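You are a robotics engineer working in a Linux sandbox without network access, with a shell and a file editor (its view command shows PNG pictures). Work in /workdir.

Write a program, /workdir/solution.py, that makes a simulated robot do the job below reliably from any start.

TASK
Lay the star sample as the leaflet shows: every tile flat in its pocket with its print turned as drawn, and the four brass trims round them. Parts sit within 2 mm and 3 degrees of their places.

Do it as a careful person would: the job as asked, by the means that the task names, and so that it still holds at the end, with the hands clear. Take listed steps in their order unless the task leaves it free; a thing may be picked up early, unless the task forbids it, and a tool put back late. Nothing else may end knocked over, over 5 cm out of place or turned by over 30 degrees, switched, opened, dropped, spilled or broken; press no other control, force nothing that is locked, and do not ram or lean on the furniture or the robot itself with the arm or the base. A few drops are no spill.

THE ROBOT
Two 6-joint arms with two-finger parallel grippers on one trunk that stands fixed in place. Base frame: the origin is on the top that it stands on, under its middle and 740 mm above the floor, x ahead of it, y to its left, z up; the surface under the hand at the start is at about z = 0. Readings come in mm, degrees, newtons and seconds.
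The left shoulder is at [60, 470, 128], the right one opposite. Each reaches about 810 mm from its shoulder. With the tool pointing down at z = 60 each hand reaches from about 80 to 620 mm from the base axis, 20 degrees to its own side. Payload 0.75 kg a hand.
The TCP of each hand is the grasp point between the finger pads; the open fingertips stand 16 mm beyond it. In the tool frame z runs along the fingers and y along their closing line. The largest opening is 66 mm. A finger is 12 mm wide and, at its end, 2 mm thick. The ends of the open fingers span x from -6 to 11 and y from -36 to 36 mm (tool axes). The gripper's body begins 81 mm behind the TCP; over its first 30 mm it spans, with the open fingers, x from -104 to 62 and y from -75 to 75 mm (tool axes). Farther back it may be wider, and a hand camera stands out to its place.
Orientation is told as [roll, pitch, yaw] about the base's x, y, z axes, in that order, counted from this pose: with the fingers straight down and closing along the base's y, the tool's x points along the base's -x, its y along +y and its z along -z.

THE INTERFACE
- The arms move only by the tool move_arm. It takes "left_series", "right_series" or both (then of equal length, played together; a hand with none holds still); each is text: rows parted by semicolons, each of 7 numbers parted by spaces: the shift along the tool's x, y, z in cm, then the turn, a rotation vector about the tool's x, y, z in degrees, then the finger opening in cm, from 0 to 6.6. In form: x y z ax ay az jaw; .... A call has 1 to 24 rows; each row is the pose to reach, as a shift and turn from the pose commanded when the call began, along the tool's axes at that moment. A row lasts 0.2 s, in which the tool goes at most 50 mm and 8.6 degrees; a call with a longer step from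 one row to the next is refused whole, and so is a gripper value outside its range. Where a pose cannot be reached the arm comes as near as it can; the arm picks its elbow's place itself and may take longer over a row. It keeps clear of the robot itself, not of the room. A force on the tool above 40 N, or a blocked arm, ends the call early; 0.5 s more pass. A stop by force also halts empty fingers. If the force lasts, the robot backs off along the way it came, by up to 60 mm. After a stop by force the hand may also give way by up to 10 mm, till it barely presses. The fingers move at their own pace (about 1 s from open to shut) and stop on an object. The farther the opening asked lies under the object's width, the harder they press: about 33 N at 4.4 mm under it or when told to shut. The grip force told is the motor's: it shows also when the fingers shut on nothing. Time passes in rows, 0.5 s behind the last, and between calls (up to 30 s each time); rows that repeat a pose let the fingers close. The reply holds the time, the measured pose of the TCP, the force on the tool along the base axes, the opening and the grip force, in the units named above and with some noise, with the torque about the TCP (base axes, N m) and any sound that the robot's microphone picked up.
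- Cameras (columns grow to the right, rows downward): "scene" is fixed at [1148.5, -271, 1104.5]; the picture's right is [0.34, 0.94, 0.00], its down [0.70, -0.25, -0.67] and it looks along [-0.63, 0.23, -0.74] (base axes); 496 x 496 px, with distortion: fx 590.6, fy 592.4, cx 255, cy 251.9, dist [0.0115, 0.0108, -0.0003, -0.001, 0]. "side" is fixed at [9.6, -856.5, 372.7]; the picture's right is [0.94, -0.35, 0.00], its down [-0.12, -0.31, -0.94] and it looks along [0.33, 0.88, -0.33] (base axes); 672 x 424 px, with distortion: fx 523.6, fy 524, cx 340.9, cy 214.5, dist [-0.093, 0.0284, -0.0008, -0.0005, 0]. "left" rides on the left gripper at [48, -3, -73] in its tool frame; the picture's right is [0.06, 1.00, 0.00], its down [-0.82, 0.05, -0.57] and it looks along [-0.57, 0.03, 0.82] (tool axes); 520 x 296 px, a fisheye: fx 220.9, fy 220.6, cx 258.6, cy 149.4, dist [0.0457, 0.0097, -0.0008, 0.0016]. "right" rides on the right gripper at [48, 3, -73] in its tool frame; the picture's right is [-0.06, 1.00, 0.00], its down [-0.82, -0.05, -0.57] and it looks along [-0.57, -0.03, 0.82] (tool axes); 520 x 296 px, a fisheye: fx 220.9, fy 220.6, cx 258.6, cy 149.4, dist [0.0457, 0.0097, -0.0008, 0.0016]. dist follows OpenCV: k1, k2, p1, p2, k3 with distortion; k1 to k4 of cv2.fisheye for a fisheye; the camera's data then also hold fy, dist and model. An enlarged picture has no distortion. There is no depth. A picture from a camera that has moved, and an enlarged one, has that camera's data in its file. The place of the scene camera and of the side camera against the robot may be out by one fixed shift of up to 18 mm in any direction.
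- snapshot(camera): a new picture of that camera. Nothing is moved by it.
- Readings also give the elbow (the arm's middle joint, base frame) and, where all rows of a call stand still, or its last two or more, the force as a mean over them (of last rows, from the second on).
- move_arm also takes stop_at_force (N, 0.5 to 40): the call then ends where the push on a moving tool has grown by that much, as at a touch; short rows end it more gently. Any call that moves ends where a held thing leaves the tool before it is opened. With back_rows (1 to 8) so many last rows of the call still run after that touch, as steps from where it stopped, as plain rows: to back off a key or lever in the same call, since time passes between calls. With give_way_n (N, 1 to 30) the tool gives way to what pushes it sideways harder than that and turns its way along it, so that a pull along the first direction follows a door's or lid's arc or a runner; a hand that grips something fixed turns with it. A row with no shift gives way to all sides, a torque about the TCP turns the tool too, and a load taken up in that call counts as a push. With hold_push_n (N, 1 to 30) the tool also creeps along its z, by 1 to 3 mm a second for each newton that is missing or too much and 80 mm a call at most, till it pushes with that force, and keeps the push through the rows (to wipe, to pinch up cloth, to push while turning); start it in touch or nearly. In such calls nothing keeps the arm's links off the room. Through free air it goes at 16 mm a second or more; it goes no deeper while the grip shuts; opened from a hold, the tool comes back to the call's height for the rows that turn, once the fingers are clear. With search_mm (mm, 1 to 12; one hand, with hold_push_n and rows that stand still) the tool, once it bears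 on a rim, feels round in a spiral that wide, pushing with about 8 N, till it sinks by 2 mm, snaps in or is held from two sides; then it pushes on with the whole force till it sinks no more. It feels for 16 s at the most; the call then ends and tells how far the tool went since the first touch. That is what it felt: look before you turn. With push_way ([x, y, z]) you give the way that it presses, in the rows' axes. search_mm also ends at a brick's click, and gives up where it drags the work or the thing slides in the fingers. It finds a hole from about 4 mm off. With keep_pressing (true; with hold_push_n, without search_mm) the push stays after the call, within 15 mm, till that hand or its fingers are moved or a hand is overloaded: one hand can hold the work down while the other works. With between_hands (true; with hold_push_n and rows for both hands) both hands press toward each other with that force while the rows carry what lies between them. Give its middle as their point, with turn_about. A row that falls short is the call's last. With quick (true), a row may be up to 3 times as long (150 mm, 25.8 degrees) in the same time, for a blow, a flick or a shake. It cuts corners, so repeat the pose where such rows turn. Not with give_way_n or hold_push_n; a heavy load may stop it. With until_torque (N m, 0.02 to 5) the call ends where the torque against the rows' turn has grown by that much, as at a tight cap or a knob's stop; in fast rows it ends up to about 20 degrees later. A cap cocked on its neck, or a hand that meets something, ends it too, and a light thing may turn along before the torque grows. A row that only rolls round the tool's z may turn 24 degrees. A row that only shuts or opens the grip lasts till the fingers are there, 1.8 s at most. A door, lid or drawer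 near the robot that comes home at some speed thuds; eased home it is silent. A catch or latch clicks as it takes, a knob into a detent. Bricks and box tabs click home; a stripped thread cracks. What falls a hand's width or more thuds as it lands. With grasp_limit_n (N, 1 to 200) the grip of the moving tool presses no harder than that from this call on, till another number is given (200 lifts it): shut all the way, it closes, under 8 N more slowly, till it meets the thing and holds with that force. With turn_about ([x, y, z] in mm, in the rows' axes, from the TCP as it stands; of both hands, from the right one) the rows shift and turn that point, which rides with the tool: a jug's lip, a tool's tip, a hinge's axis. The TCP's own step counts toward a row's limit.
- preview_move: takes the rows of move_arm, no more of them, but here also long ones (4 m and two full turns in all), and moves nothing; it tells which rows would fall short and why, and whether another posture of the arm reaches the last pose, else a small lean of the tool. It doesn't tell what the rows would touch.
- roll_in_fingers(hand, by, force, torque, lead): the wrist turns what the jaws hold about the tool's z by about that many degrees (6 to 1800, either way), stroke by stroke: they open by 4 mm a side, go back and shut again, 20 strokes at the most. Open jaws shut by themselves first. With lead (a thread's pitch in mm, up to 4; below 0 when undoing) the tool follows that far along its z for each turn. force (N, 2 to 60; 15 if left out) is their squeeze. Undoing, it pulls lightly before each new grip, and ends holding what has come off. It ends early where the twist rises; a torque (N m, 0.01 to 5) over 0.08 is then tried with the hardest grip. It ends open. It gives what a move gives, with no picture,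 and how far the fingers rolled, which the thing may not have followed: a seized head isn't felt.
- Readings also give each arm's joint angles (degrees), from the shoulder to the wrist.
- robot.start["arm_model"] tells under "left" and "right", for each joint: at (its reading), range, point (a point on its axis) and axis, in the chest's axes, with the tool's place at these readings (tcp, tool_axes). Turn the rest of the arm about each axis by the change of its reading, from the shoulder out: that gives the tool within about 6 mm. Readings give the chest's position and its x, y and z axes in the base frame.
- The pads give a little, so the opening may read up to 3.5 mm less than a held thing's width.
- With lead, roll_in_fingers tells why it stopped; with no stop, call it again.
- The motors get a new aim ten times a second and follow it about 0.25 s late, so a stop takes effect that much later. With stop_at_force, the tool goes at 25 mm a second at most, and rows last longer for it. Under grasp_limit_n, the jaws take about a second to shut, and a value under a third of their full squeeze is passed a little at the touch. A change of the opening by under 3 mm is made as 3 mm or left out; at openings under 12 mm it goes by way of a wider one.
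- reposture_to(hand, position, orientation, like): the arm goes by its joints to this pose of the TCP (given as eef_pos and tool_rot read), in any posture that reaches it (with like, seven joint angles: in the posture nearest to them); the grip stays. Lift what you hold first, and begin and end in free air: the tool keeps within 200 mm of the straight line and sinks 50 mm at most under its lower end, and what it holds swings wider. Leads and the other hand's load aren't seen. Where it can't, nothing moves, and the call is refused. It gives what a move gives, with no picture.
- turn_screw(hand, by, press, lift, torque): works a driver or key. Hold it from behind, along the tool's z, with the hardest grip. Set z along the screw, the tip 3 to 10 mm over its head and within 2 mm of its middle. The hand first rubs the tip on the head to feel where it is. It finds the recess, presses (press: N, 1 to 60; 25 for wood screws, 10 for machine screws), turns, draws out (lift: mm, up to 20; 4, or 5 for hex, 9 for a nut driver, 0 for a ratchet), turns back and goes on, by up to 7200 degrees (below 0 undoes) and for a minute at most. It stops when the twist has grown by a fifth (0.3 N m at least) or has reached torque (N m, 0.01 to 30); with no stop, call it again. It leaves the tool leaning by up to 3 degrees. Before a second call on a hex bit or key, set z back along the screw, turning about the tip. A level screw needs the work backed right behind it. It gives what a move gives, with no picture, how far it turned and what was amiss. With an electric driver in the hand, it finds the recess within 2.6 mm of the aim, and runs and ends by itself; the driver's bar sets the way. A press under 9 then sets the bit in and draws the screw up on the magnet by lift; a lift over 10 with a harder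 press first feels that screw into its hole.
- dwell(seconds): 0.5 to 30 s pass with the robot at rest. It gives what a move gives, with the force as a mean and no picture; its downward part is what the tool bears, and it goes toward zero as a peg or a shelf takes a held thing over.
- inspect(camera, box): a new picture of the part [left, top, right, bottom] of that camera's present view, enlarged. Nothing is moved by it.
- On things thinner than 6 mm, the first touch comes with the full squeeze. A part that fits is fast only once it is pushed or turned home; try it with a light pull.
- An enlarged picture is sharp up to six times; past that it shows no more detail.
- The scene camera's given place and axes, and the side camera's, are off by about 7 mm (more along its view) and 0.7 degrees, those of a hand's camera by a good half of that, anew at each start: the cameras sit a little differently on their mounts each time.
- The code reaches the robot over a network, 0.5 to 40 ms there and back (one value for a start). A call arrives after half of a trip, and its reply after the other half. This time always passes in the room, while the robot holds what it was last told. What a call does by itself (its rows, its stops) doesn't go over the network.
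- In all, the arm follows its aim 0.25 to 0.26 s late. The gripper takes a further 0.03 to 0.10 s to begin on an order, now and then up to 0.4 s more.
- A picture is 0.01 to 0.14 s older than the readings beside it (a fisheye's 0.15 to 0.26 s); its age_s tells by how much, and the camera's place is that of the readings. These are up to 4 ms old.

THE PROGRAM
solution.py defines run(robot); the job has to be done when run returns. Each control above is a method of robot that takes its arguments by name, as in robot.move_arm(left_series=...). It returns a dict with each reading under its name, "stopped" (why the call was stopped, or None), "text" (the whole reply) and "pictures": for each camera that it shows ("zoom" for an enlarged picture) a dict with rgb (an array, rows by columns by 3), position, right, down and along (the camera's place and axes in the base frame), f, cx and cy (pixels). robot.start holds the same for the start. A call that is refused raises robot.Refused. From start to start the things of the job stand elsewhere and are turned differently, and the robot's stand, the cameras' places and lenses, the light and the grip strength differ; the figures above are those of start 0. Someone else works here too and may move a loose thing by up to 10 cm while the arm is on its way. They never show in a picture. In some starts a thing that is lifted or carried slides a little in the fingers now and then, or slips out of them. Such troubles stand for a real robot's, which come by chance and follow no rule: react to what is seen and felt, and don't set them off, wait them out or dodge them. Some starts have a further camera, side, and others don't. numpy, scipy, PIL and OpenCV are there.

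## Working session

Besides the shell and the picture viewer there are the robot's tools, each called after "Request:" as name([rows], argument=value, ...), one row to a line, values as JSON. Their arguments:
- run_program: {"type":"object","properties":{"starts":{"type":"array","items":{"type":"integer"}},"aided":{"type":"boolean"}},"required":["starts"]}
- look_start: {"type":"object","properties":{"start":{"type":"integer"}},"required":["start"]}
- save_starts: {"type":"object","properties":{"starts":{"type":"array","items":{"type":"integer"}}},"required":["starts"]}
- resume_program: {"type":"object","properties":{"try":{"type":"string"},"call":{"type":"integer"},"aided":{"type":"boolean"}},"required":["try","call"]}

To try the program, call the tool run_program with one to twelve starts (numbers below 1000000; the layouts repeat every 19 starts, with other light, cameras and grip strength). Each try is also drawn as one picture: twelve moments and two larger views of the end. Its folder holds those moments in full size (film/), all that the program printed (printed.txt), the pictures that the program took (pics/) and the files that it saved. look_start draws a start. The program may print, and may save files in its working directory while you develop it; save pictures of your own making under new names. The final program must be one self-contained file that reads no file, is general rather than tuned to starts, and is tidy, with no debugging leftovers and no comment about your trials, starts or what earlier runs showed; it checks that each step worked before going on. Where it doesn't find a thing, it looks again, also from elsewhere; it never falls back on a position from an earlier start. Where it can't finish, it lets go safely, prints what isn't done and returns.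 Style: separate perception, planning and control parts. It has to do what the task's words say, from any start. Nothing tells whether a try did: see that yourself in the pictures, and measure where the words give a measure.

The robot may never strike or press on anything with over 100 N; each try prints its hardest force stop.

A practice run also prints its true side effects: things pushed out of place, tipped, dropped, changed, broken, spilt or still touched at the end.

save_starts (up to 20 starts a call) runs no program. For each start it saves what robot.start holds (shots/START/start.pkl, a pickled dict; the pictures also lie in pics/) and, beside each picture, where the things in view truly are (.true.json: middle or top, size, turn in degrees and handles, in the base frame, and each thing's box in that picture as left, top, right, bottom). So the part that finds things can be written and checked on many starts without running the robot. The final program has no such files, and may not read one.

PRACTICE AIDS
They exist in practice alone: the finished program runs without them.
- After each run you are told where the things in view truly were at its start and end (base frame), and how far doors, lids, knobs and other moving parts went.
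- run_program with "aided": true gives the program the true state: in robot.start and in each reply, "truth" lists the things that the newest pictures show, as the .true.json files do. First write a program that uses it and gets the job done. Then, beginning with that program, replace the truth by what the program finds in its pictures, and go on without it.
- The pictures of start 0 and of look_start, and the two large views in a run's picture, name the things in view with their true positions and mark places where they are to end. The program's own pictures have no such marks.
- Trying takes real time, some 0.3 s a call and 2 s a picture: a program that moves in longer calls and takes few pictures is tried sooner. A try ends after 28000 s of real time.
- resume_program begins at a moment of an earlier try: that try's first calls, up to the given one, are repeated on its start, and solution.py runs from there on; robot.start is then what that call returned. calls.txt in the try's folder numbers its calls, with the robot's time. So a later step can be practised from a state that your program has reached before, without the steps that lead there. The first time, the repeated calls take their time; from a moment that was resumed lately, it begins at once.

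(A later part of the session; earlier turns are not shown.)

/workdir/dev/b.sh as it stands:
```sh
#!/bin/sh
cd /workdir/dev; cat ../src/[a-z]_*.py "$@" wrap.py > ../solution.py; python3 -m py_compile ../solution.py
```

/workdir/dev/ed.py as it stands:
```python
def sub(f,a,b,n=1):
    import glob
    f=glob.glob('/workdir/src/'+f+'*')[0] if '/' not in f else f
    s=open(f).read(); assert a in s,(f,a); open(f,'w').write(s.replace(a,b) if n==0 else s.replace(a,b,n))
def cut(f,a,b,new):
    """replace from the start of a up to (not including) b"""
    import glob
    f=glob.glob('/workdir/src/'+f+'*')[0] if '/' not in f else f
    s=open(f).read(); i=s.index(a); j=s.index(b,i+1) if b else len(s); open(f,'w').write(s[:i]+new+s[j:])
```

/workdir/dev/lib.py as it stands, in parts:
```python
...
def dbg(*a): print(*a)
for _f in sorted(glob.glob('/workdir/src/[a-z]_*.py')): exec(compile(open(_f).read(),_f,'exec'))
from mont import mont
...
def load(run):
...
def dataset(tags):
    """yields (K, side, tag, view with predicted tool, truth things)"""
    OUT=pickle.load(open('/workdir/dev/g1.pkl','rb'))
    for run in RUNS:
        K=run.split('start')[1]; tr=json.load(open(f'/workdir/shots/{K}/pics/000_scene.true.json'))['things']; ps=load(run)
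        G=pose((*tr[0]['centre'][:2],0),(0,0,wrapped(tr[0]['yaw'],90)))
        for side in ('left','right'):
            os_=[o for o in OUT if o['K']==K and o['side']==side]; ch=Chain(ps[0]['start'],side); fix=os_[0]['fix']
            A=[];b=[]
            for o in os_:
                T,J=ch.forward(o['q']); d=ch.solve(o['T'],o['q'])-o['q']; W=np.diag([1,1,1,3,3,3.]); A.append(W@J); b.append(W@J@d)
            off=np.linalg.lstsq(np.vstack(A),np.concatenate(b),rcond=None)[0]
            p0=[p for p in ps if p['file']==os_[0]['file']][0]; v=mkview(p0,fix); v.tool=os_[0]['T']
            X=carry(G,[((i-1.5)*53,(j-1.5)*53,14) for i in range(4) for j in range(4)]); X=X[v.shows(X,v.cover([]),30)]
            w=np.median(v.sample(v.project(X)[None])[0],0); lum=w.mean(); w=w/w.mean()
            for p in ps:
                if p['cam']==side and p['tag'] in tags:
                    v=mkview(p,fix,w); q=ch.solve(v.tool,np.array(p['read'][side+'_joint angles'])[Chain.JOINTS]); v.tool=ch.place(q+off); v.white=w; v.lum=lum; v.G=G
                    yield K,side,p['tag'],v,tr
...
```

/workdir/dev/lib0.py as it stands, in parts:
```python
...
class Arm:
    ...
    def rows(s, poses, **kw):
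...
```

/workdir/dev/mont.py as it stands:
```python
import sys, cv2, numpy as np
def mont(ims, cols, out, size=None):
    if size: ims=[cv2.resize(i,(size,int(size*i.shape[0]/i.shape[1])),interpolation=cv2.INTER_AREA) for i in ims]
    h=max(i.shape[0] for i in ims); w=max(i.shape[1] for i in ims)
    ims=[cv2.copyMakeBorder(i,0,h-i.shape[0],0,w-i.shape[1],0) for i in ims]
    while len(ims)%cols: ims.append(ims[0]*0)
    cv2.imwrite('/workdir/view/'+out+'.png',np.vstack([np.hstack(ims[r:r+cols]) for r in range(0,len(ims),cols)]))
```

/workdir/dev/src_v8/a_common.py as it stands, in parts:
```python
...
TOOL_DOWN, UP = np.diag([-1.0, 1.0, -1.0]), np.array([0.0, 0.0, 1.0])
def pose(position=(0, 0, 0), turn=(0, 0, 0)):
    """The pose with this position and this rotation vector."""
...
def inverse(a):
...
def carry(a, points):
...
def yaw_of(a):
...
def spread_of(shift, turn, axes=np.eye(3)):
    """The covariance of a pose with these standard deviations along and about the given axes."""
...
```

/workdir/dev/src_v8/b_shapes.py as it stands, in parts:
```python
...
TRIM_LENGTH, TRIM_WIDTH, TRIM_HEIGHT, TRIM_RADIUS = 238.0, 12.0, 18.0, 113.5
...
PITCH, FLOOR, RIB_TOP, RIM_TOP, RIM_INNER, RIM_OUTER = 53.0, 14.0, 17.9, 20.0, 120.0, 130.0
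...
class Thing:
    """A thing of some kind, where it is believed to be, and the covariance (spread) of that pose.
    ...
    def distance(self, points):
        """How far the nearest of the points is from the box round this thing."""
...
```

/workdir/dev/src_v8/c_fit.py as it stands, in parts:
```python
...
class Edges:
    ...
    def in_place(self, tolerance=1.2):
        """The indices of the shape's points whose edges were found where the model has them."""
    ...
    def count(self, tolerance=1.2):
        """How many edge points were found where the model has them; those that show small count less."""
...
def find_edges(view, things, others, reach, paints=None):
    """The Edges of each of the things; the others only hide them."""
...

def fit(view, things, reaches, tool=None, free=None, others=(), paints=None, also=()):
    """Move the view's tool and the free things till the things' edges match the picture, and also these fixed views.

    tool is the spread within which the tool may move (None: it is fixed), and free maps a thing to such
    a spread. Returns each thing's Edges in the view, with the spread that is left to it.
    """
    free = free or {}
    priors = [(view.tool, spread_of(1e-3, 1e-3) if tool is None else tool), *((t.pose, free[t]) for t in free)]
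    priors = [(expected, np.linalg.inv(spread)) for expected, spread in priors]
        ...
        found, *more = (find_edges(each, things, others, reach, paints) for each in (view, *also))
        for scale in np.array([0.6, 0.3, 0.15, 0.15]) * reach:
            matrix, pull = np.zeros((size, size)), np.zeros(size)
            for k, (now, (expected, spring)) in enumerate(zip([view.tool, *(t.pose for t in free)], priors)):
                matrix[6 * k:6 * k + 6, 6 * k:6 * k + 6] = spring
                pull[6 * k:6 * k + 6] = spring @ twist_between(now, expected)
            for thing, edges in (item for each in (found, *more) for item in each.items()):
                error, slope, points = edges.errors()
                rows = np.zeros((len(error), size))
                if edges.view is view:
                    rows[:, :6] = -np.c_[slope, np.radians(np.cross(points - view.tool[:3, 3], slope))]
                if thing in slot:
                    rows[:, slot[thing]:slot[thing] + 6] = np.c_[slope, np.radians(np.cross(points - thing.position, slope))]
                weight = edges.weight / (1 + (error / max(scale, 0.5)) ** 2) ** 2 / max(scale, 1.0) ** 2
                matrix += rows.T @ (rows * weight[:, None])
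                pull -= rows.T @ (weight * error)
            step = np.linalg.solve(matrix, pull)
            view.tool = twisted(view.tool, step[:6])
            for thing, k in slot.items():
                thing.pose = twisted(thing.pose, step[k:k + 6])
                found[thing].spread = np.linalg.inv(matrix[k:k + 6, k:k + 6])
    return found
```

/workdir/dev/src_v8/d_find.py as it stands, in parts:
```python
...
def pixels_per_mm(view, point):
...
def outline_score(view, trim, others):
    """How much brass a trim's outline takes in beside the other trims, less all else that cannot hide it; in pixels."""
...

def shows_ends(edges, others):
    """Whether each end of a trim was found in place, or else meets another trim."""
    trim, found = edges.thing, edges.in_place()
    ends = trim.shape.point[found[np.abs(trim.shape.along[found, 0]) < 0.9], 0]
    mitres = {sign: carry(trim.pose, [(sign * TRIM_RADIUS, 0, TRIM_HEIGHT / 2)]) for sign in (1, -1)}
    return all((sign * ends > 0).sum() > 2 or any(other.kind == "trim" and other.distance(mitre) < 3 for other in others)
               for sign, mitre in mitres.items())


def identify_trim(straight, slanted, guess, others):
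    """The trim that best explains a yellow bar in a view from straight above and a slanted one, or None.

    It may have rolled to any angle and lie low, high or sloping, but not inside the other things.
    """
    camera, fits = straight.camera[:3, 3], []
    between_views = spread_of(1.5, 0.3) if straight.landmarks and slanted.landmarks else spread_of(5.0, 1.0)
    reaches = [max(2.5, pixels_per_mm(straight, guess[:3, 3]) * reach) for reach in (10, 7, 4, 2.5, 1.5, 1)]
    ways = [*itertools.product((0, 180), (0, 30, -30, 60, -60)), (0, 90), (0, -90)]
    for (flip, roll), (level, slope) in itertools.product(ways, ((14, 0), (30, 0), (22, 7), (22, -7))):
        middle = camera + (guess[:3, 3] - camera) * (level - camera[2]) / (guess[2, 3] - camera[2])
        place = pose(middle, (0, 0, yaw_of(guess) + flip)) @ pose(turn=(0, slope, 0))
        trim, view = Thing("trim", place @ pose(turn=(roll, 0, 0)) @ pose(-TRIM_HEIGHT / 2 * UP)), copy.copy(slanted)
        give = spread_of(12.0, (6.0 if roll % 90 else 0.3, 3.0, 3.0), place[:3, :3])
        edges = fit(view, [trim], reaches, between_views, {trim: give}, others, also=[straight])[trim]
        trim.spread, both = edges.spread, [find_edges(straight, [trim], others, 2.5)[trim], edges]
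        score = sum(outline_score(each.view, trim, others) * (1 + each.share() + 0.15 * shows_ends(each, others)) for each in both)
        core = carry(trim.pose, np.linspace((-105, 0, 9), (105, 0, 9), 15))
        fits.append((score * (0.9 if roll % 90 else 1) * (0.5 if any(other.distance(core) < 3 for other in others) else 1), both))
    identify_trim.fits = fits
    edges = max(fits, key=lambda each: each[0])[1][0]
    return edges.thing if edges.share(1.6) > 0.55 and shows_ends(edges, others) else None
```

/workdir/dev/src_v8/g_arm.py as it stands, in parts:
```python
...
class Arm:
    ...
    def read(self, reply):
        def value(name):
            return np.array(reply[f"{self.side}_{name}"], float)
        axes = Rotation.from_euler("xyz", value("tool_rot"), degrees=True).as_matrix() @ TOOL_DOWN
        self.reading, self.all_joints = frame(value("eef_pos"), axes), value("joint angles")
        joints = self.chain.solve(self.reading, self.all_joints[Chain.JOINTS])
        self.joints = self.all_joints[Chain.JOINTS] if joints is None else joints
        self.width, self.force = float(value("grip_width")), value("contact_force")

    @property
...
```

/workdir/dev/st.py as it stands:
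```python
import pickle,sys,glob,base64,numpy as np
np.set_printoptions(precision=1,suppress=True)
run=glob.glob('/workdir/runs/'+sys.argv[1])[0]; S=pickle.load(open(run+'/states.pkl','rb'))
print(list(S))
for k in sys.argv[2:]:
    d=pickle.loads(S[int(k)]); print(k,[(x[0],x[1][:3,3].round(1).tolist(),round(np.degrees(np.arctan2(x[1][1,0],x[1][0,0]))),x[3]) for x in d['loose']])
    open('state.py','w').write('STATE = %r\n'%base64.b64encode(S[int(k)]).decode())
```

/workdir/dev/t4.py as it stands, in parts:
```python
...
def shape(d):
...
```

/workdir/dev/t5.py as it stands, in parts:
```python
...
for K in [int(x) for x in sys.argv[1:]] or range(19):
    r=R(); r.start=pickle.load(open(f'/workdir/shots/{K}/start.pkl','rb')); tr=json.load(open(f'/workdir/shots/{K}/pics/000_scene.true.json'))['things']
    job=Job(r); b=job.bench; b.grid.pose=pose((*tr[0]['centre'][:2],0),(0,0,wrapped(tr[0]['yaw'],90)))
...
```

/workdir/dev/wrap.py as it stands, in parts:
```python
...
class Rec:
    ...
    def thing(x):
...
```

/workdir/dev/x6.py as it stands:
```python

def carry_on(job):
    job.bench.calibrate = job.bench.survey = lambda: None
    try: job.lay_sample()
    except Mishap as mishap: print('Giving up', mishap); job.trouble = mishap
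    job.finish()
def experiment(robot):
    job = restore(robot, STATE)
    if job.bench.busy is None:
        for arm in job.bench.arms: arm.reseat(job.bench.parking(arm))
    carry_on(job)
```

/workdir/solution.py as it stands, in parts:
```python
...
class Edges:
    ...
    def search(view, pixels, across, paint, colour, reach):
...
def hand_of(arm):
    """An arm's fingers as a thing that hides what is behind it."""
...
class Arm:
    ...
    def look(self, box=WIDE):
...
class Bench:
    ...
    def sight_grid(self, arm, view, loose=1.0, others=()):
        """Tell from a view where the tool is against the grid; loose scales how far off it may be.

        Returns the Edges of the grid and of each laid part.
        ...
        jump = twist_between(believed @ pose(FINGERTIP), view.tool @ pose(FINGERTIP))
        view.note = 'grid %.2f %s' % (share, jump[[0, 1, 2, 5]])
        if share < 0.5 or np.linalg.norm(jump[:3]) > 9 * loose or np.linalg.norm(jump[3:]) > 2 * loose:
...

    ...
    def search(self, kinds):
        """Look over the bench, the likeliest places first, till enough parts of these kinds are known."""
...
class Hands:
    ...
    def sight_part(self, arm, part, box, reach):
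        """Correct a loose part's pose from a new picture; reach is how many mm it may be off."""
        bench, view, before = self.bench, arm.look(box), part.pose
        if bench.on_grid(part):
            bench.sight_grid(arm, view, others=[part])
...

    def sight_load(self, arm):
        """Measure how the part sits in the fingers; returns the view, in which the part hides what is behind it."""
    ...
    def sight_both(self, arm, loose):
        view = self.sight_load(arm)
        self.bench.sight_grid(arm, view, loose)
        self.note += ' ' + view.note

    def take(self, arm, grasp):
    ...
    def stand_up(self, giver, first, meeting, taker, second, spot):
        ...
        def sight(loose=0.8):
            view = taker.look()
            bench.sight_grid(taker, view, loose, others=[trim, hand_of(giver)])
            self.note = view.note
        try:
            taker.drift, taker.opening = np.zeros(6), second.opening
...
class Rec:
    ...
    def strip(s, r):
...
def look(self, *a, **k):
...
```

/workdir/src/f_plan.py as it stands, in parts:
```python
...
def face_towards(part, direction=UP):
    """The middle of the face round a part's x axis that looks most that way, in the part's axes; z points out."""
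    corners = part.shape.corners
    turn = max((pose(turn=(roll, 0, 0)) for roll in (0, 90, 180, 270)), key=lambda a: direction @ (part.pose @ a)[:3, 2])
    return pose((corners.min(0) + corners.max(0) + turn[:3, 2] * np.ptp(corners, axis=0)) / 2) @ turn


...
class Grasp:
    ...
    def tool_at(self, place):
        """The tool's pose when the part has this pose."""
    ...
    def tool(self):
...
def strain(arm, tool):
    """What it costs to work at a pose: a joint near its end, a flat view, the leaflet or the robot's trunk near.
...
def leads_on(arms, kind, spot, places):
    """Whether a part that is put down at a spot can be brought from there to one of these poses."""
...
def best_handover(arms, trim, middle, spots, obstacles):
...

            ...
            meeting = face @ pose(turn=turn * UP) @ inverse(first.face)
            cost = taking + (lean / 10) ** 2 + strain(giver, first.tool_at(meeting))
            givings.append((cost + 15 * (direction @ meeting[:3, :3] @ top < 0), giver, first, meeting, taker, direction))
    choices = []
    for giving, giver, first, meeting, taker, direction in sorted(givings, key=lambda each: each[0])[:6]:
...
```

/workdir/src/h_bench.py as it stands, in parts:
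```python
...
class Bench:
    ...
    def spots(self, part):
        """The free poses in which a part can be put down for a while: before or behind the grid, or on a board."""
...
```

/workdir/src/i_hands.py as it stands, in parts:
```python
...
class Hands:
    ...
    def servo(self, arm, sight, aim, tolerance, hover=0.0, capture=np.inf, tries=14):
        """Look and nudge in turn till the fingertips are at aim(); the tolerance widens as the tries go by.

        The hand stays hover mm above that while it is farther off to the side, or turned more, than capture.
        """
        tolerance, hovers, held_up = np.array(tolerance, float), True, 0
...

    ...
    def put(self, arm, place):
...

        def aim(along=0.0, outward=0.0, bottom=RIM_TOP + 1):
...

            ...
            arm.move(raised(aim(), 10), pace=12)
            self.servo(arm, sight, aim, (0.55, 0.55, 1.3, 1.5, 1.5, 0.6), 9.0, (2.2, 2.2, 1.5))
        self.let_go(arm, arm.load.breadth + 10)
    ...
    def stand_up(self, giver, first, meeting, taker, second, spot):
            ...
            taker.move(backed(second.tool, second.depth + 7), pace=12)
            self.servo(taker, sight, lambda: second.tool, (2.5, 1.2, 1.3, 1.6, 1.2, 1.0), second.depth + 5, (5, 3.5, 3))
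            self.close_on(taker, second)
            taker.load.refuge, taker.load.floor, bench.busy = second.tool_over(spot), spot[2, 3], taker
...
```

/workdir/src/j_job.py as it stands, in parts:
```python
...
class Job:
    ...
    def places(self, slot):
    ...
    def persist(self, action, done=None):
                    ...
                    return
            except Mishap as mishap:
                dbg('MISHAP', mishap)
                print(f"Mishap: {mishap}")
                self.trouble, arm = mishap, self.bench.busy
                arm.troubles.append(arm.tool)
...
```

```bash
cd /workdir/dev; python3 - <<'E'
from ed import *
sub('i_','''        bench, view, before = self.bench, arm.look(box), part.pose
''','''        bench, view = self.bench, arm.look(box)
        before = part.pose  #D
''')
sub('i_','''            view = taker.look()
            bench.sight_grid(taker, view, loose, others=[trim, hand_of(giver)])
            self.note = view.note
''','''            bench.sight_grid(taker, taker.look(), loose, others=[trim, hand_of(giver)])
''')
sub('i_','''        view = self.sight_load(arm)
        self.bench.sight_grid(arm, view, loose)
        self.note += ' ' + view.note
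''','''        self.bench.sight_grid(arm, self.sight_load(arm), loose)
        self.note += ' ' + self.bench.note
''')
sub('h_',"        view.note = 'grid","        self.note = view.note = 'grid")
E
cat > final.py <<'E'
"""Writes the final solution: the sources without their logging lines."""
import glob,re,ast,sys
lines=[l for f in sorted(glob.glob('/workdir/src/[a-z]_*.py')) for l in open(f)]
keep=[l for l in lines if not re.match(r'\s*(dbg\(|checkpoint\(|record_study\(|self\.note\b|view\.note\b|identify_trim\.fits)',l) and not l.rstrip().endswith('#D')]
text=re.sub(r'\n{4,}','\n\n\n',''.join(keep)).rstrip()+'\n'
out=sys.argv[1] if len(sys.argv)>1 else '/workdir/solution.py'
open(out,'w').write(text); tree=ast.parse(text)
for n,l in enumerate(text.split('\n'),1):
    if len(l)>120: print('long',n,len(l),l.strip())
    if re.search(r'dbg|note\b|checkpoint|#D',l): print('left',n,l.strip())
names=[n.id for n in ast.walk(tree) if isinstance(n,ast.Name) and isinstance(n.ctx,ast.Load)]+[n.attr for n in ast.walk(tree) if isinstance(n,ast.Attribute) and isinstance(n.ctx,ast.Load)]
for n in ast.walk(tree):
    if isinstance(n,(ast.FunctionDef,ast.ClassDef)) and n.name not in names and not n.name.startswith('__'): print('unused',n.name)
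    if isinstance(n,ast.Attribute) and isinstance(n.ctx,ast.Store) and n.attr not in names: print('unused attr',n.attr)
    if isinstance(n,ast.FunctionDef):
        used={m.id for m in ast.walk(n) if isinstance(m,ast.Name) and isinstance(m.ctx,ast.Load)}
        for v in {m.id for m in ast.walk(n) if isinstance(m,ast.Name) and isinstance(m.ctx,ast.Store)}|{a.arg for a in n.args.args}:
            if v not in used and v not in('_','self'): print('unused local',n.name,v)
for n in tree.body:
    if isinstance(n,ast.Assign):
        for m in ast.walk(n):
            if isinstance(m,ast.Name) and isinstance(m.ctx,ast.Store) and m.id not in names: print('unused',m.id)
print(len(text.split('\n')),'lines')
E
python3 final.py /tmp/final.py
```

```text
long 538 125 rows[:, slot[thing]:slot[thing] + 6] = np.c_[slope, np.radians(np.cross(points - thing.position, slope))]
long 779 121 return all((sign * ends > 0).sum() > 2 or any(other.kind == "trim" and other.distance(mitre) < 3 for other in others)
long 799 131 score = sum(outline_score(each.view, trim, others) * (1 + each.share() + 0.15 * shows_ends(each, others)) for each in both)
long 801 130 fits.append((score * (0.9 if roll % 90 else 1) * (0.5 if any(other.distance(core) < 3 for other in others) else 1), both))
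long 972 121 turn = max((pose(turn=(roll, 0, 0)) for roll in (0, 90, 180, 270)), key=lambda a: direction @ (part.pose @ a)[:3, 2])
long 1022 122 """The pose, turned as for the grasp, that has that end of a trim close before the camera which is on its side."""
long 1029 121 spots = [(x * (5 + 0.3 * up), y * (2 + 0.45 * up), -up) for x in (-1, 0, 1) for y in (0, 1) for up in (0, 7, 16)]
long 1142 122 givings.append((cost + 15 * (direction @ meeting[:3, :3] @ top < 0), giver, first, meeting, taker, direction))
long 1367 124 return part.kind == "trim" and any(other.kind == "trim" and other.distance(part.corners) < 4 for other in self.laid)
long 1487 124 share = sum(edges.count(2.0) for edges in found.values()) / max(sum(edges.expected for edges in found.values()), 60)
long 1516 124 aimed, place = place, min(bars, key=lambda bar: np.linalg.norm(carry(inverse(place), bar[:3, 3]) * (0.2, 1, 0)))
long 1560 135 """Look at where a part was last, from above and from all round; returns what is found anew of its kind near there, or None."""
long 1579 124 unseen = [slot for slot in unseen if found[slot.part].count(1.6) < 0.7 * max(found[slot.part].expected, 30)]
long 1723 123 self.servo(arm, sight, lambda: aim(0.0, 4.0, RIM_TOP + 3.5), (1.2, 1.2, 1.5, 1.5, 0.6, 0.4), 14.0, (2.2, 2.2, 0.8))
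long 1909 124 spots = [spot for spot in bench.spots(part) if not slot or leads_on(bench.arms, part.kind, spot, self.places(slot))]
unused run
unused attr force
1984 lines
```

```bash
cd /workdir/dev; python3 - <<'E'
from ed import *
sub('c_','''                rows = np.zeros((len(error), size))
                if edges.view is view:
                    rows[:, :6] = -np.c_[slope, np.radians(np.cross(points - view.tool[:3, 3], slope))]
                if thing in slot:
                    rows[:, slot[thing]:slot[thing] + 6] = np.c_[slope, np.radians(np.cross(points - thing.position, slope))]
''','''                rows = np.zeros((len(error), size))
                if edges.view is view:
                    rows[:, :6] = -twist_slope(slope, points - view.tool[:3, 3])
                if thing in slot:
                    rows[:, slot[thing]:slot[thing] + 6] = twist_slope(slope, points - thing.position)
''')
sub('c_','''def fit(view, things''','''def twist_slope(slope, levers):
    """How errors change with a twist, given how they change as the points at these levers shift."""
    return np.c_[slope, np.radians(np.cross(levers, slope))]


def fit(view, things''')
cut('d_','def shows_ends',None,'''def shows_ends(edges, others):
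    """Whether each end of a trim was found in place, or else meets another trim."""
    trim, found = edges.thing, edges.in_place()
    ends = trim.shape.point[found[np.abs(trim.shape.along[found, 0]) < 0.9], 0]

    def meets(sign):
        mitre = carry(trim.pose, [(sign * TRIM_RADIUS, 0, TRIM_HEIGHT / 2)])
        return any(other.kind == "trim" and other.distance(mitre) < 3 for other in others)
    return all((sign * ends > 0).sum() > 2 or meets(sign) for sign in (1, -1))


def trim_score(sightings, others):
    """How well one trim explains its Edges in several views; it counts less if it lies inside another thing."""
    trim = sightings[0].thing
    score = sum(outline_score(edges.view, trim, others) * (1 + edges.share() + 0.15 * shows_ends(edges, others))
                for edges in sightings)
    core = carry(trim.pose, np.linspace((-105, 0, TRIM_HEIGHT / 2), (105, 0, TRIM_HEIGHT / 2), 15))
    return score / 2 if any(other.distance(core) < 3 for other in others) else score


def identify_trim(straight, slanted, guess, others):
    """The trim that best explains a yellow bar in a view from straight above and a slanted one, or None.

    It may lie either way round, rolled to any angle, and low, high or sloping; flat on a face is likelier.
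    """
    camera, fits = straight.camera[:3, 3], []
    between_views = spread_of(1.5, 0.3) if straight.landmarks and slanted.landmarks else spread_of(5.0, 1.0)
    reaches = [max(2.5, pixels_per_mm(straight, guess[:3, 3]) * reach) for reach in (10, 7, 4, 2.5, 1.5, 1)]
    ways = [*itertools.product((0, 180), (0, 30, -30, 60, -60)), (0, 90), (0, -90)]
    for (flip, roll), (level, slope) in itertools.product(ways, ((14, 0), (30, 0), (22, 7), (22, -7))):
        middle = camera + (guess[:3, 3] - camera) * (level - camera[2]) / (guess[2, 3] - camera[2])
        place = pose(middle, (0, 0, yaw_of(guess) + flip)) @ pose(turn=(0, slope, 0))
        trim = Thing("trim", place @ pose(turn=(roll, 0, 0)) @ pose(-TRIM_HEIGHT / 2 * UP))
        give = spread_of(12.0, (6.0 if roll % 90 else 0.3, 3.0, 3.0), place[:3, :3])
        edges = fit(copy.copy(slanted), [trim], reaches, between_views, {trim: give}, others, also=[straight])[trim]
        trim.spread, both = edges.spread, [find_edges(straight, [trim], others, 2.5)[trim], edges]
        fits.append((trim_score(both, others) * (0.9 if roll % 90 else 1), both))
    identify_trim.fits = fits
    edges = max(fits, key=lambda each: each[0])[1][0]
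    return edges.thing if edges.share(1.6) > 0.55 and shows_ends(edges, others) else None


''')
sub('f_','''    corners = part.shape.corners
    turn = max((pose(turn=(roll, 0, 0)) for roll in (0, 90, 180, 270)), key=lambda a: direction @ (part.pose @ a)[:3, 2])
''','''    corners, turns = part.shape.corners, [pose(turn=(roll, 0, 0)) for roll in (0, 90, 180, 270)]
    turn = max(turns, key=lambda each: direction @ (part.pose @ each)[:3, 2])
''')
sub('f_','"""The pose, turned as for the grasp, that has that end of a trim close before the camera which is on its side."""','"""The pose, turned as for the grasp, from which the camera looks closely at the trim\'s end on its side."""')
sub('f_','''        spots = [(x * (5 + 0.3 * up), y * (2 + 0.45 * up), -up) for x in (-1, 0, 1) for y in (0, 1) for up in (0, 7, 16)]
''','''        spots = [(x * (5 + 0.3 * up), y * (2 + 0.45 * up), -up)
                 for x, y, up in itertools.product((-1, 0, 1), (0, 1), (0, 7, 16))]
''')
sub('f_','''            cost = taking + (lean / 10) ** 2 + strain(giver, first.tool_at(meeting))
            givings.append((cost + 15 * (direction @ meeting[:3, :3] @ top < 0), giver, first, meeting, taker, direction))
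''','''            upside_down = direction @ meeting[:3, :3] @ top < 0
            cost = taking + (lean / 10) ** 2 + strain(giver, first.tool_at(meeting)) + 15 * upside_down
            givings.append((cost, giver, first, meeting, taker, direction))
''')
sub('h_','''        return part.kind == "trim" and any(other.kind == "trim" and other.distance(part.corners) < 4 for other in self.laid)
''','''        return any(part.kind == other.kind == "trim" and other.distance(part.corners) < 4 for other in self.laid)
''')
sub('h_','''        share = sum(edges.count(2.0) for edges in found.values()) / max(sum(edges.expected for edges in found.values()), 60)
''','''        expected = sum(edges.expected for edges in found.values())
        share = sum(edges.count(2.0) for edges in found.values()) / max(expected, 60)
''')
sub('h_','''            aimed, place = place, min(bars, key=lambda bar: np.linalg.norm(carry(inverse(place), bar[:3, 3]) * (0.2, 1, 0)))
''','''            aimed = place
            place = min(bars, key=lambda bar: np.linalg.norm(carry(inverse(aimed), bar[:3, 3]) * (0.2, 1, 0)))
''')
sub('h_','''"""Look at where a part was last, from above and from all round; returns what is found anew of its kind near there, or None."""''','''"""Look from above and from all round at where a part was last; returns the nearest new one of its kind."""''')
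sub('h_','''                unseen = [slot for slot in unseen if found[slot.part].count(1.6) < 0.7 * max(found[slot.part].expected, 30)]
''','''                unseen = [slot for slot in unseen
                          if found[slot.part].count(1.6) < 0.7 * max(found[slot.part].expected, 30)]
''')
sub('i_','''        self.servo(arm, sight, lambda: aim(0.0, 4.0, RIM_TOP + 3.5), (1.2, 1.2, 1.5, 1.5, 0.6, 0.4), 14.0, (2.2, 2.2, 0.8))
''','''        self.servo(arm, sight, lambda: aim(0.0, 4.0, RIM_TOP + 3.5), (1.2, 1.2, 1.5, 1.5, 0.6, 0.4),
                   hover=14.0, capture=(2.2, 2.2, 0.8))
''')
sub('i_','''(0.55, 0.55, 1.3, 1.5, 1.5, 0.6), 9.0, (2.2, 2.2, 1.5))''','''(0.55, 0.55, 1.3, 1.5, 1.5, 0.6), hover=9.0, capture=(2.2, 2.2, 1.5))''')
sub('i_','''(2.5, 1.2, 1.3, 1.6, 1.2, 1.0), second.depth + 5, (5, 3.5, 3))''','''(2.5, 1.2, 1.3, 1.6, 1.2, 1.0),
                       hover=second.depth + 5, capture=(5, 3.5, 3))''')
sub('i_','''        """Look and nudge in turn till the fingertips are at aim(); the tolerance widens as the tries go by.

        The hand stays hover mm above that while it is farther off to the side, or turned more, than capture.
''','''        """Look and nudge in turn till the fingertips are at aim(); the tolerance, a twist, widens with the tries.

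        The hand stays hover mm above that while it is off by more than capture (in x, in y and in yaw).
''')
sub('j_','''        spots = [spot for spot in bench.spots(part) if not slot or leads_on(bench.arms, part.kind, spot, self.places(slot))]
''','''        spots = [spot for spot in bench.spots(part)
                 if not slot or leads_on(bench.arms, part.kind, spot, self.places(slot))]
''')
sub('j_','''    except Mishap as mishap:
        print(f"Giving up: {mishap}")
        job.trouble = mishap
''','''    except Exception as error:
        print(f"Giving up: {error!r}")
        job.trouble = error
''')
sub('g_','''        self.width, self.force = float(value("grip_width")), value("contact_force")
''','''        self.width = float(value("grip_width"))
        self.force = value("contact_force")  #D
''')
E
python3 final.py /tmp/final.py; cat ../src/j_job.py | sed -n 1,70p | grep -v dbg
```

```text
unused run
2006 lines
# ======================================================================================================
# The job: the leaflet's steps in their order, and what to do after a mishap
# ======================================================================================================

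class Job:
    """Fills the slots step by step. After a mishap it looks where the part in hand has got to and takes that first."""

    ROUNDS = 30

    def __init__(self, robot):
        self.bench = Bench(robot)
        self.hands = Hands(self.bench)
        self.part = self.first = self.trouble = None

    def open_slots(self):
        return [slot for slot in self.bench.slots if not slot.part]

    def places(self, slot):
        return [self.bench.grid.pose @ place for place in slot.places()]

    def lay_sample(self):
        self.bench.calibrate()
        self.bench.survey()
        for _ in range(3):
            while self.open_slots():
                step = self.open_slots()[0].step
                self.persist(self.advance, lambda: all(slot.step != step for slot in self.open_slots()))
            self.persist(self.inspect_sample)
            if not self.open_slots():
                return

    def persist(self, action, done=None):
        """Repeat an action till done() holds, or else till it has once gone through; recover after each mishap."""
        for _ in range(self.ROUNDS):
            try:
                if self.trouble:
                    self.recover()
                if not (done and done()):
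                    checkpoint(self.bench)
                    action()
                if not done or done():
                    return
            except Mishap as mishap:
                print(f"Mishap: {mishap}")
                self.trouble, arm = mishap, self.bench.busy
                arm.troubles.append(arm.tool)
                if arm.load:
                    arm.load.part.pose = arm.tool @ arm.load.pose
        raise Mishap("too many tries have failed")

    def advance(self):
        """Lay one part of the step that is due, or else get one ready for that."""
        bench, kind = self.bench, self.open_slots()[0].kind
        stray = [part for part in bench.loose if bench.on_grid(part) and not part.rough]
        self.first = self.first if self.first in bench.loose else next(iter(stray), None)
        if self.first and (self.first.kind != kind or bench.abuts(self.first)):
            parts, tried = [], self.move_aside(self.first)
        else:
            parts, slots = bench.gather(kind), [slot for slot in self.open_slots() if slot.kind == kind]
            lying, upright = ([part for part in parts if on_its_side(part) == side] for side in (True, False))
            pairs = pairings(bench.busy_first, upright, slots, bench.grid.pose, self.first)
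            pairs = [(part, slot) for part, slot in pairs if bench.is_clear(part, self.places(slot)[0], 1.0)]
            tried = self.stand_up(lying) or any(step(*pair) for step in (self.lay, self.move_aside) for pair in pairs)
        if not tried:
            self.part = self.first or next(iter(parts), None)
            bench.loose = [part for part in bench.loose if not part.rough]
            raise Mishap(f"no {kind} part can be taken")

    def lay(self, part, slot):
```

```bash
cd /workdir/dev; python3 st.py 030_start61 778 | cut -c1-600; ./b.sh state.py x6.py audit.py
```

```text
[31, 51, 76, 97, 116, 135, 157, 190, 203, 224, 254, 279, 300, 322, 342, 365, 387, 407, 428, 455, 520, 573, 634, 666, 737, 778, 840, 879, 901, 927, 951, 979, 989, 1034, 1060, 1130, 1174, 1217, 1302, 1356, 1411, 1460, 1558, 1579, 1604, 1620, 1630, 1666, 1683]
778 [('trim', [326.5, -154.0, 12.7], -1, False)]
```

Request:
resume_program(try="030_start61", call=778)

```text
start 61: the program ran to its end; ended at 1487 s after 86 calls; force stops 0; side effects: none; picture: runs/031_start61/film.png
truly, at the start (base frame, mm): tile setting grid middle [335.0, -40.0, 10.0], turned -90.0 degrees; point tile middle [230.0, 146.0, 18.0], turned 51.0 degrees; point tile middle [304.0, 162.0, 18.0], turned 1.0 degrees; point tile middle [376.0, 162.0, 18.0], turned 177.0 degrees; corner tile middle [448.0, 162.0, 18.0], turned 2.0 degrees; point tile middle [232.0, 240.0, 18.0], turned -90.0 degrees; centre tile middle [304.0, 240.0, 18.0], turned 93.0 degrees; centre tile middle [376.0, 240.0, 18.0], turned -176.0 degrees; centre tile middle [448.0, 240.0, 18.0], turned 88.0 degrees; point tile middle [232.0, -242.0, 18.0], turned 0.0 degrees; point tile middle [304.0, -242.0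, 18.0], turned 89.0 degrees; corner tile middle [376.0, -242.0, 18.0], turned 178.0 degrees; corner tile middle [448.0, -242.0, 18.0], turned 92.0 degrees; centre tile middle [232.0, -320.0, 18.0], turned 177.0 degrees; point tile middle [304.0, -320.0, 18.0], turned 180.0 degrees; corner tile middle [376.0, -320.0, 18.0], turned 87.0 degrees
truly, at the end (base frame, mm): tile setting grid middle [335.0, -40.0, 10.0], turned -90.0 degrees; point tile middle [308.0, 39.0, 20.0], turned 0.0 degrees; point tile middle [415.0, -14.0, 20.0], turned -90.0 degrees; point tile middle [256.0, -13.0, 20.0], turned -180.0 degrees; corner tile middle [415.0, 39.0, 20.0], turned 0.0 degrees; point tile middle [361.0, 39.0, 20.0], turned 90.0 degrees; centre tile middle [309.0, -14.0, 20.0], turned 90.0 degrees; centre tile middle [361.0, -14.0, 20.0], turned 0.0 degrees; centre tile middle [309.0, -66.0, 20.0], turned -180.0 degrees; point tile middle [255.0, -67.0, 20.0], turned 90.0 degrees; point tile middle [362.0, -119.0, 20.0], turned 180.0 degrees; corner tile middle [256.0, -119.0, 20.0], turned 90.0 degrees; corner tile middle [414.0, -119.0, 20.0], turned 0.0 degrees; centre tile middle [361.0, -66.0, 20.0], turned -90.0 degrees; point tile middle [308.0, -120.0, 20.0], turned -90.0 degrees; corner tile middle [256.0, 39.0, 20.0], turned -90.0 degrees
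[0] ASIDE right trim [ 326.5  -154.01   12.69] to [ 340.06 -282.38   12.  ]
The sample is laid.
cpu 12 s, sim 1487 s, calls 87, pictures 32
```

```bash
cd /workdir/dev; cut -c1-170 ../runs/031_start61/dbg.txt | tail -32; cat > ver.py <<'E'
"""Checks the true end poses of a run's tiles, pasted or read from the run folder."""
E
ls ../runs/031_start61 ../runs/031_start61/film
```

```text
[0 p-1 t0] ASIDE right trim [ 326.5  -154.01   12.69] to [ 340.06 -282.38   12.  ]
[2 p0 t1344]    end part 0.85 seen [-0.02 -0.39  1.54  0.    0.15  0.07] -> [ 0.   -0.39  0.24] z 12.1 tilt 0.4
[4 p1 t1346]    above part 0.93 seen [ 1.17  0.47  0.73 -0.01 -1.36  0.06] -> [2.59 0.32 0.29] z 12.2 tilt 0.5
[6 p2 t1349]       miss [ 1.48  1.23 -8.66 -0.36 -0.19  0.18] part 1.00 seen [ 0.29 -0.15 -0.02 -0.   -0.33 -0.06] -> [ 0.25 -0.13  0.12] z 12.0 tilt 0.6
[8 p3 t1350]       miss [-1.2  -0.96 -8.26 -1.12  0.6  -0.11] part 0.91 seen [ 0.01 -0.03  0.   -0.   -0.11 -0.09] -> [-0.03 -0.05 -0.01] z 12.0 tilt 0.6
[10 p4 t1351]       miss [ 0.29  0.08  0.81 -0.72 -0.36 -0.04] part 0.93 seen [ 0.32  0.    0.35 -0.01 -1.26 -0.16] -> [ 0.33 -0.08  0.54] z 11.6 tilt 1.1
[11 p4 t1352]    gripped 11.3 [44.42 -0.   37.72] [1.25 0.5  0.93 0.4  0.77 0.6 ] [1.1 0.9 1. ]
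[13 p5 t1355]    lifted held 0.88 seen [-0.31  0.05 -0.73  0.   -0.26  0.09] -> [-0.07  0.03 -0.14 -0.13]
[25 p8 t1381]    study [ 342.06 -280.77] 4117/0.91/1.00/-0/19 4094/0.88/1.00/-0/19 3270/0.78/0.80/-0/16 2339/0.05/0.84/60/11 2224/0.42/0.50/90/14 2223/0.03/0.83/-62/16 (a
[25 p8 t1381] right the trim of step 6 at (-0, -114) mm from the grid's middle from [ 342.44 -280.44    9.97] yaw 180 lean 0 gap 7.0 shift 0 slot yaw -0
[27 p9 t1391]    end part 1.00 seen [ 3.   -0.39  1.76  0.    0.53 -0.  ] -> [ 2.71 -0.37  0.62] z 9.5 tilt 0.5
[29 p10 t1393]    above part 0.99 seen [ 0.25 -0.69  0.39 -0.   -0.74 -0.19] -> [ 0.22 -0.5   0.62] z 10.7 tilt 0.2
[31 p11 t1395]       miss [ -0.25   0.88 -11.48  -0.01  -0.22   0.06] part 0.98 seen [ 0.1   0.29  0.08 -0.   -0.45 -0.12] -> [0.12 0.23 0.3 ] z 11.3 tilt 0.1
[33 p12 t1397]       miss [-0.42  0.22  0.28  0.79 -0.76 -0.18] part 0.98 seen [-0.04 -0.27 -0.18  0.    0.25 -0.1 ] -> [-0.08 -0.23 -0.23] z 10.9 tilt 0.2
[34 p12 t1399]    gripped 11.3 [ 3.28  0.   28.9 ] [0.75 0.5  0.79 0.4  0.46 0.6 ] [ 2.6  0.7 -0.5]
[36 p13 t1401]    lifted held 0.99 seen [-0.25 -0.06  0.15 -0.01 -0.18  0.14] -> [-0.03 -0.03 -0.02 -0.07]
[38 p14 t1404]    over held 0.98 seen [ 0.04 -0.02  0.02 -0.   -0.18  0.11] -> [-0.02 -0.01 -0.02 -0.06] grid 0.90 [-0.42 -0.67  0.19 -0.28]
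[40 p15 t1405]       miss [  0.46   0.89 -12.95   0.4   -0.27   0.32] held 0.99 seen [ 0.01  0.   -0.03 -0.   -0.15  0.12] -> [-0.02  0.   -0.03 -0.07] grid 0.93 [-0.22 -
[42 p16 t1408]       miss [ 0.75 -0.35  0.1   0.07 -0.36  0.2 ] held 0.99 seen [ 0.06  0.11 -0.06  0.01 -0.09  0.05] -> [-0.02  0.09 -0.01 -0.05] grid 0.91 [ 0.19  0.06  
[43 p17 t1408]       miss [ 0.69  3.04 -2.42  0.08 -0.35  0.21] held 0.99 seen [ 0.05  0.12 -0.09  0.02 -0.05  0.04] -> [-0.02  0.1  -0.01 -0.04] grid 0.91 [ 0.06 -0.09  
[45 p18 t1409]       miss [-0.57 -0.3  -0.05 -0.6  -0.1  -0.02] held 0.99 seen [ 0.04  0.09 -0.09  0.02 -0.07  0.08] -> [-0.02  0.07 -0.02 -0.04] grid 0.82 [ 0.05  0.37 -
[47 p19 t1410]       pushed [ 0.21 -0.51 -0.45  0.05  0.12  0.13] held 0.96 seen [-0.11  0.17 -0.61  0.02 -0.23  0.2 ] -> [-0.03  0.13 -0.08 -0.11] grid 0.76 [ 0.16  0.15
[49 p20 t1412]       pushed [-0.06 -0.49 -0.36  0.09  0.22  0.12] held 0.95 seen [-0.13  0.19 -0.69  0.03 -0.27  0.19] -> [-0.03  0.15 -0.1  -0.12] grid 0.77 [ 0.17  0.06
[51 p21 t1413]       pushed [-0.04  0.01 -0.38  0.3   0.29  0.29] held 0.94 seen [-0.33  0.18 -0.87  0.03 -0.46  0.31] -> [-0.06  0.15 -0.13 -0.19] grid 0.75 [-0.15 -0.04
[55 p22 t1421]    misfit [0.25 1.19] [-0.    1.03  0.34 -0.   -0.05  0.01] grid 0.86 [ 0.12 -0.08  0.1   0.01]
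[60 p23 t1434]    overview 0.97 0.97 1.00 1.00 1.00 0.95 1.00 1.00 0.99 0.97 1.00 1.00 0.95 0.98 1.00 1.00 1.00 0.91 0.70 1.00
[67 p25 t1448] audit 0 24 25
[75 p27 t1466] audit 1 26 27
[80 p29 t1476] audit 2 28 29
[84 p31 t1481] audit 3 30 31
../runs/031_start61:
calls.txt
dbg.txt
film
film.png
fits.pkl
log.pkl
pics
printed.txt
solution.py
states.pkl
studies.pkl

../runs/031_start61/film:
00_0s.png
01_54s.png
02_91s.png
03_153s.png
04_221s.png
05_352s.png
06_483s.png
07_703s.png
08_823s.png
09_1029s.png
10_1216s.png
11_1487s.png
```

View /workdir/runs/031_start61/film.png

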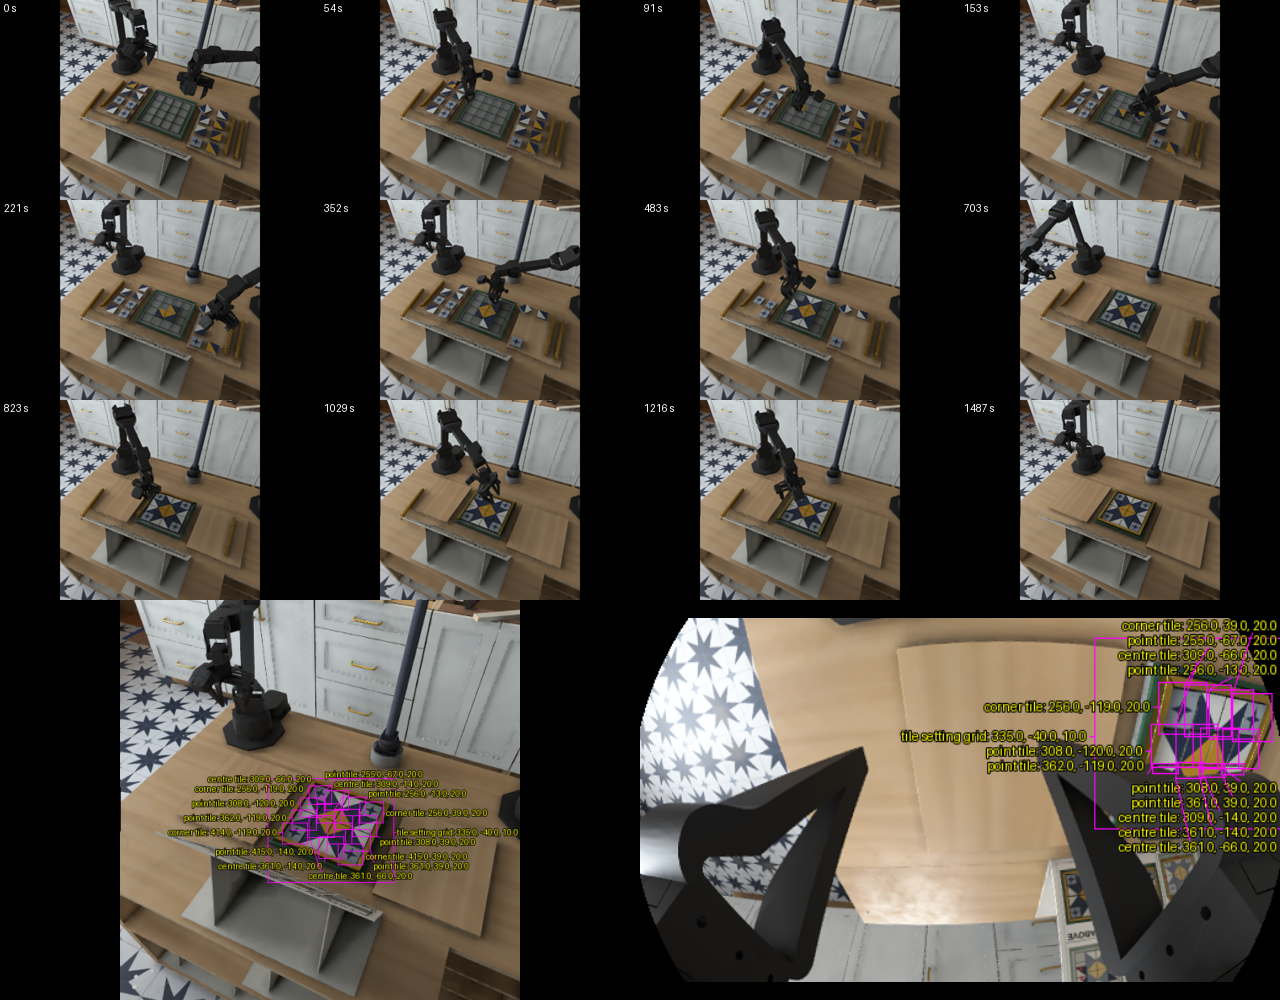

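```bash
cd /workdir; ls; ls shots | tr '\n' ' '; ls shots/3/pics; ls view | head -30; ls runs | sed 's/_start.*//' | uniq -c | head -20 | tr '\n' ' '; ls runs/001*/pics | head -20
```

```text
__pycache__
dev
pics
runs
shots
solution.py
src
start0
view
0 1 10 11 12 13 14 15 16 17 18 2 3 4 5 6 7 8 9 000_left.json
000_left.png
000_left.true.json
000_right.json
000_right.png
000_right.true.json
000_scene.json
000_scene.png
000_scene.true.json
000_side.json
000_side.png
000_side.true.json
a.png
b.png
c1.png
c2.png
f1.png
g1.png
g2.png
m1.png
m2.png
m3.png
s0_left.png
s0_right.png
s0_scene.png
s0_side.png
scenes0.png
scenes1.png
t1.png
t2.png
t4.png
      1 002       1 003       1 004       1 005       1 006       1 007       1 008       8 009       1 010       1 011       1 012       1 013       1 014       1 015       1 016       1 017       1 018       4 019       1 020       1 021 ls: cannot access 'runs/001*/pics': No such file or directory
```

```bash
cd /workdir; ls runs/002*/pics | head -30; ls runs/009_*/ -d
```

```text
000_left.json
000_left.png
000_right.json
000_right.png
000_scene.json
000_scene.png
000_side.json
000_side.png
runs/009_start1/
runs/009_start13/
runs/009_start14/
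runs/009_start16/
runs/009_start17/
runs/009_start4/
runs/009_start8/
runs/009_start9/
```

```bash
cd /workdir/dev; cat > t38.py <<'E'
from lib import *
ims=[]
for K in range(19):
    s=pickle.load(open(f'/workdir/shots/{K}/start.pkl','rb')); tr=json.load(open(f'/workdir/shots/{K}/pics/000_scene.true.json'))['things']
    im=cv2.imread(f'/workdir/shots/{K}/pics/000_left.png')[::-1,::-1][:150,100:420].copy()
    im2=cv2.imread(f'/workdir/shots/{K}/pics/000_right.png')[::-1,::-1][:150,100:420].copy()
    cv2.putText(im,str(K),(5,140),0,0.6,(0,0,255),2); ims+=[im,im2]
mont(ims[:16],4,'a')
E
python3 t38.py
```

```text
(no output)
```

View /workdir/view/a.png

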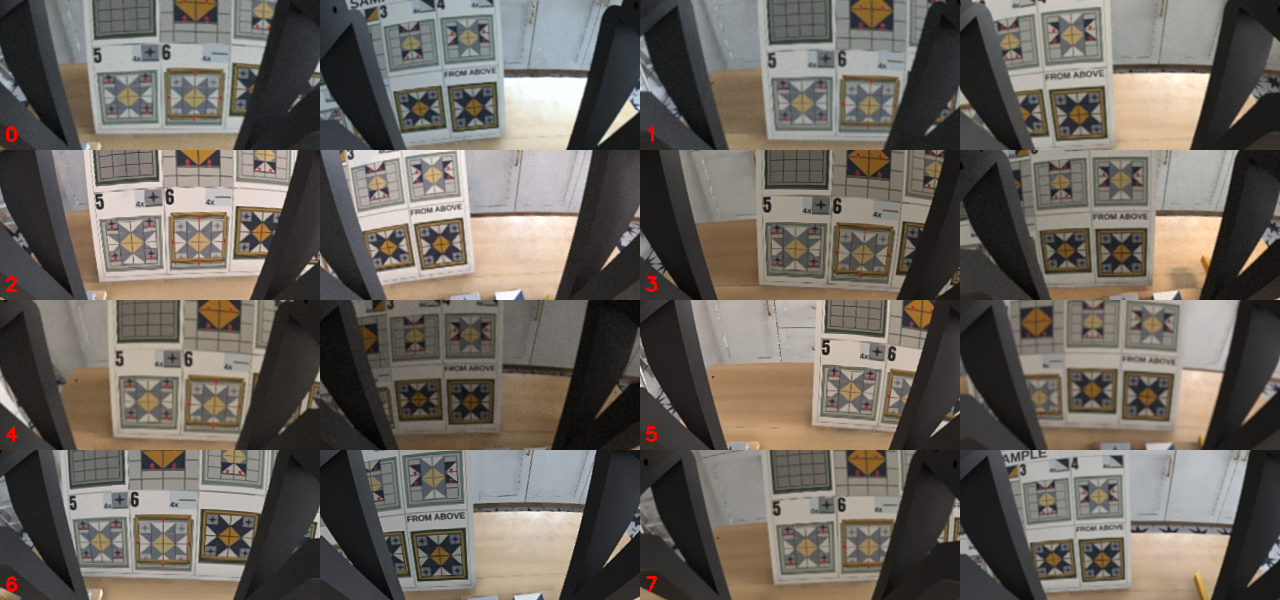

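```bash
cd /workdir/dev; sed -i 's/mont(ims\[:16\],4/mont(ims[16:]+ims[:2],4/' t38.py; python3 t38.py
```

```text
(no output)
```

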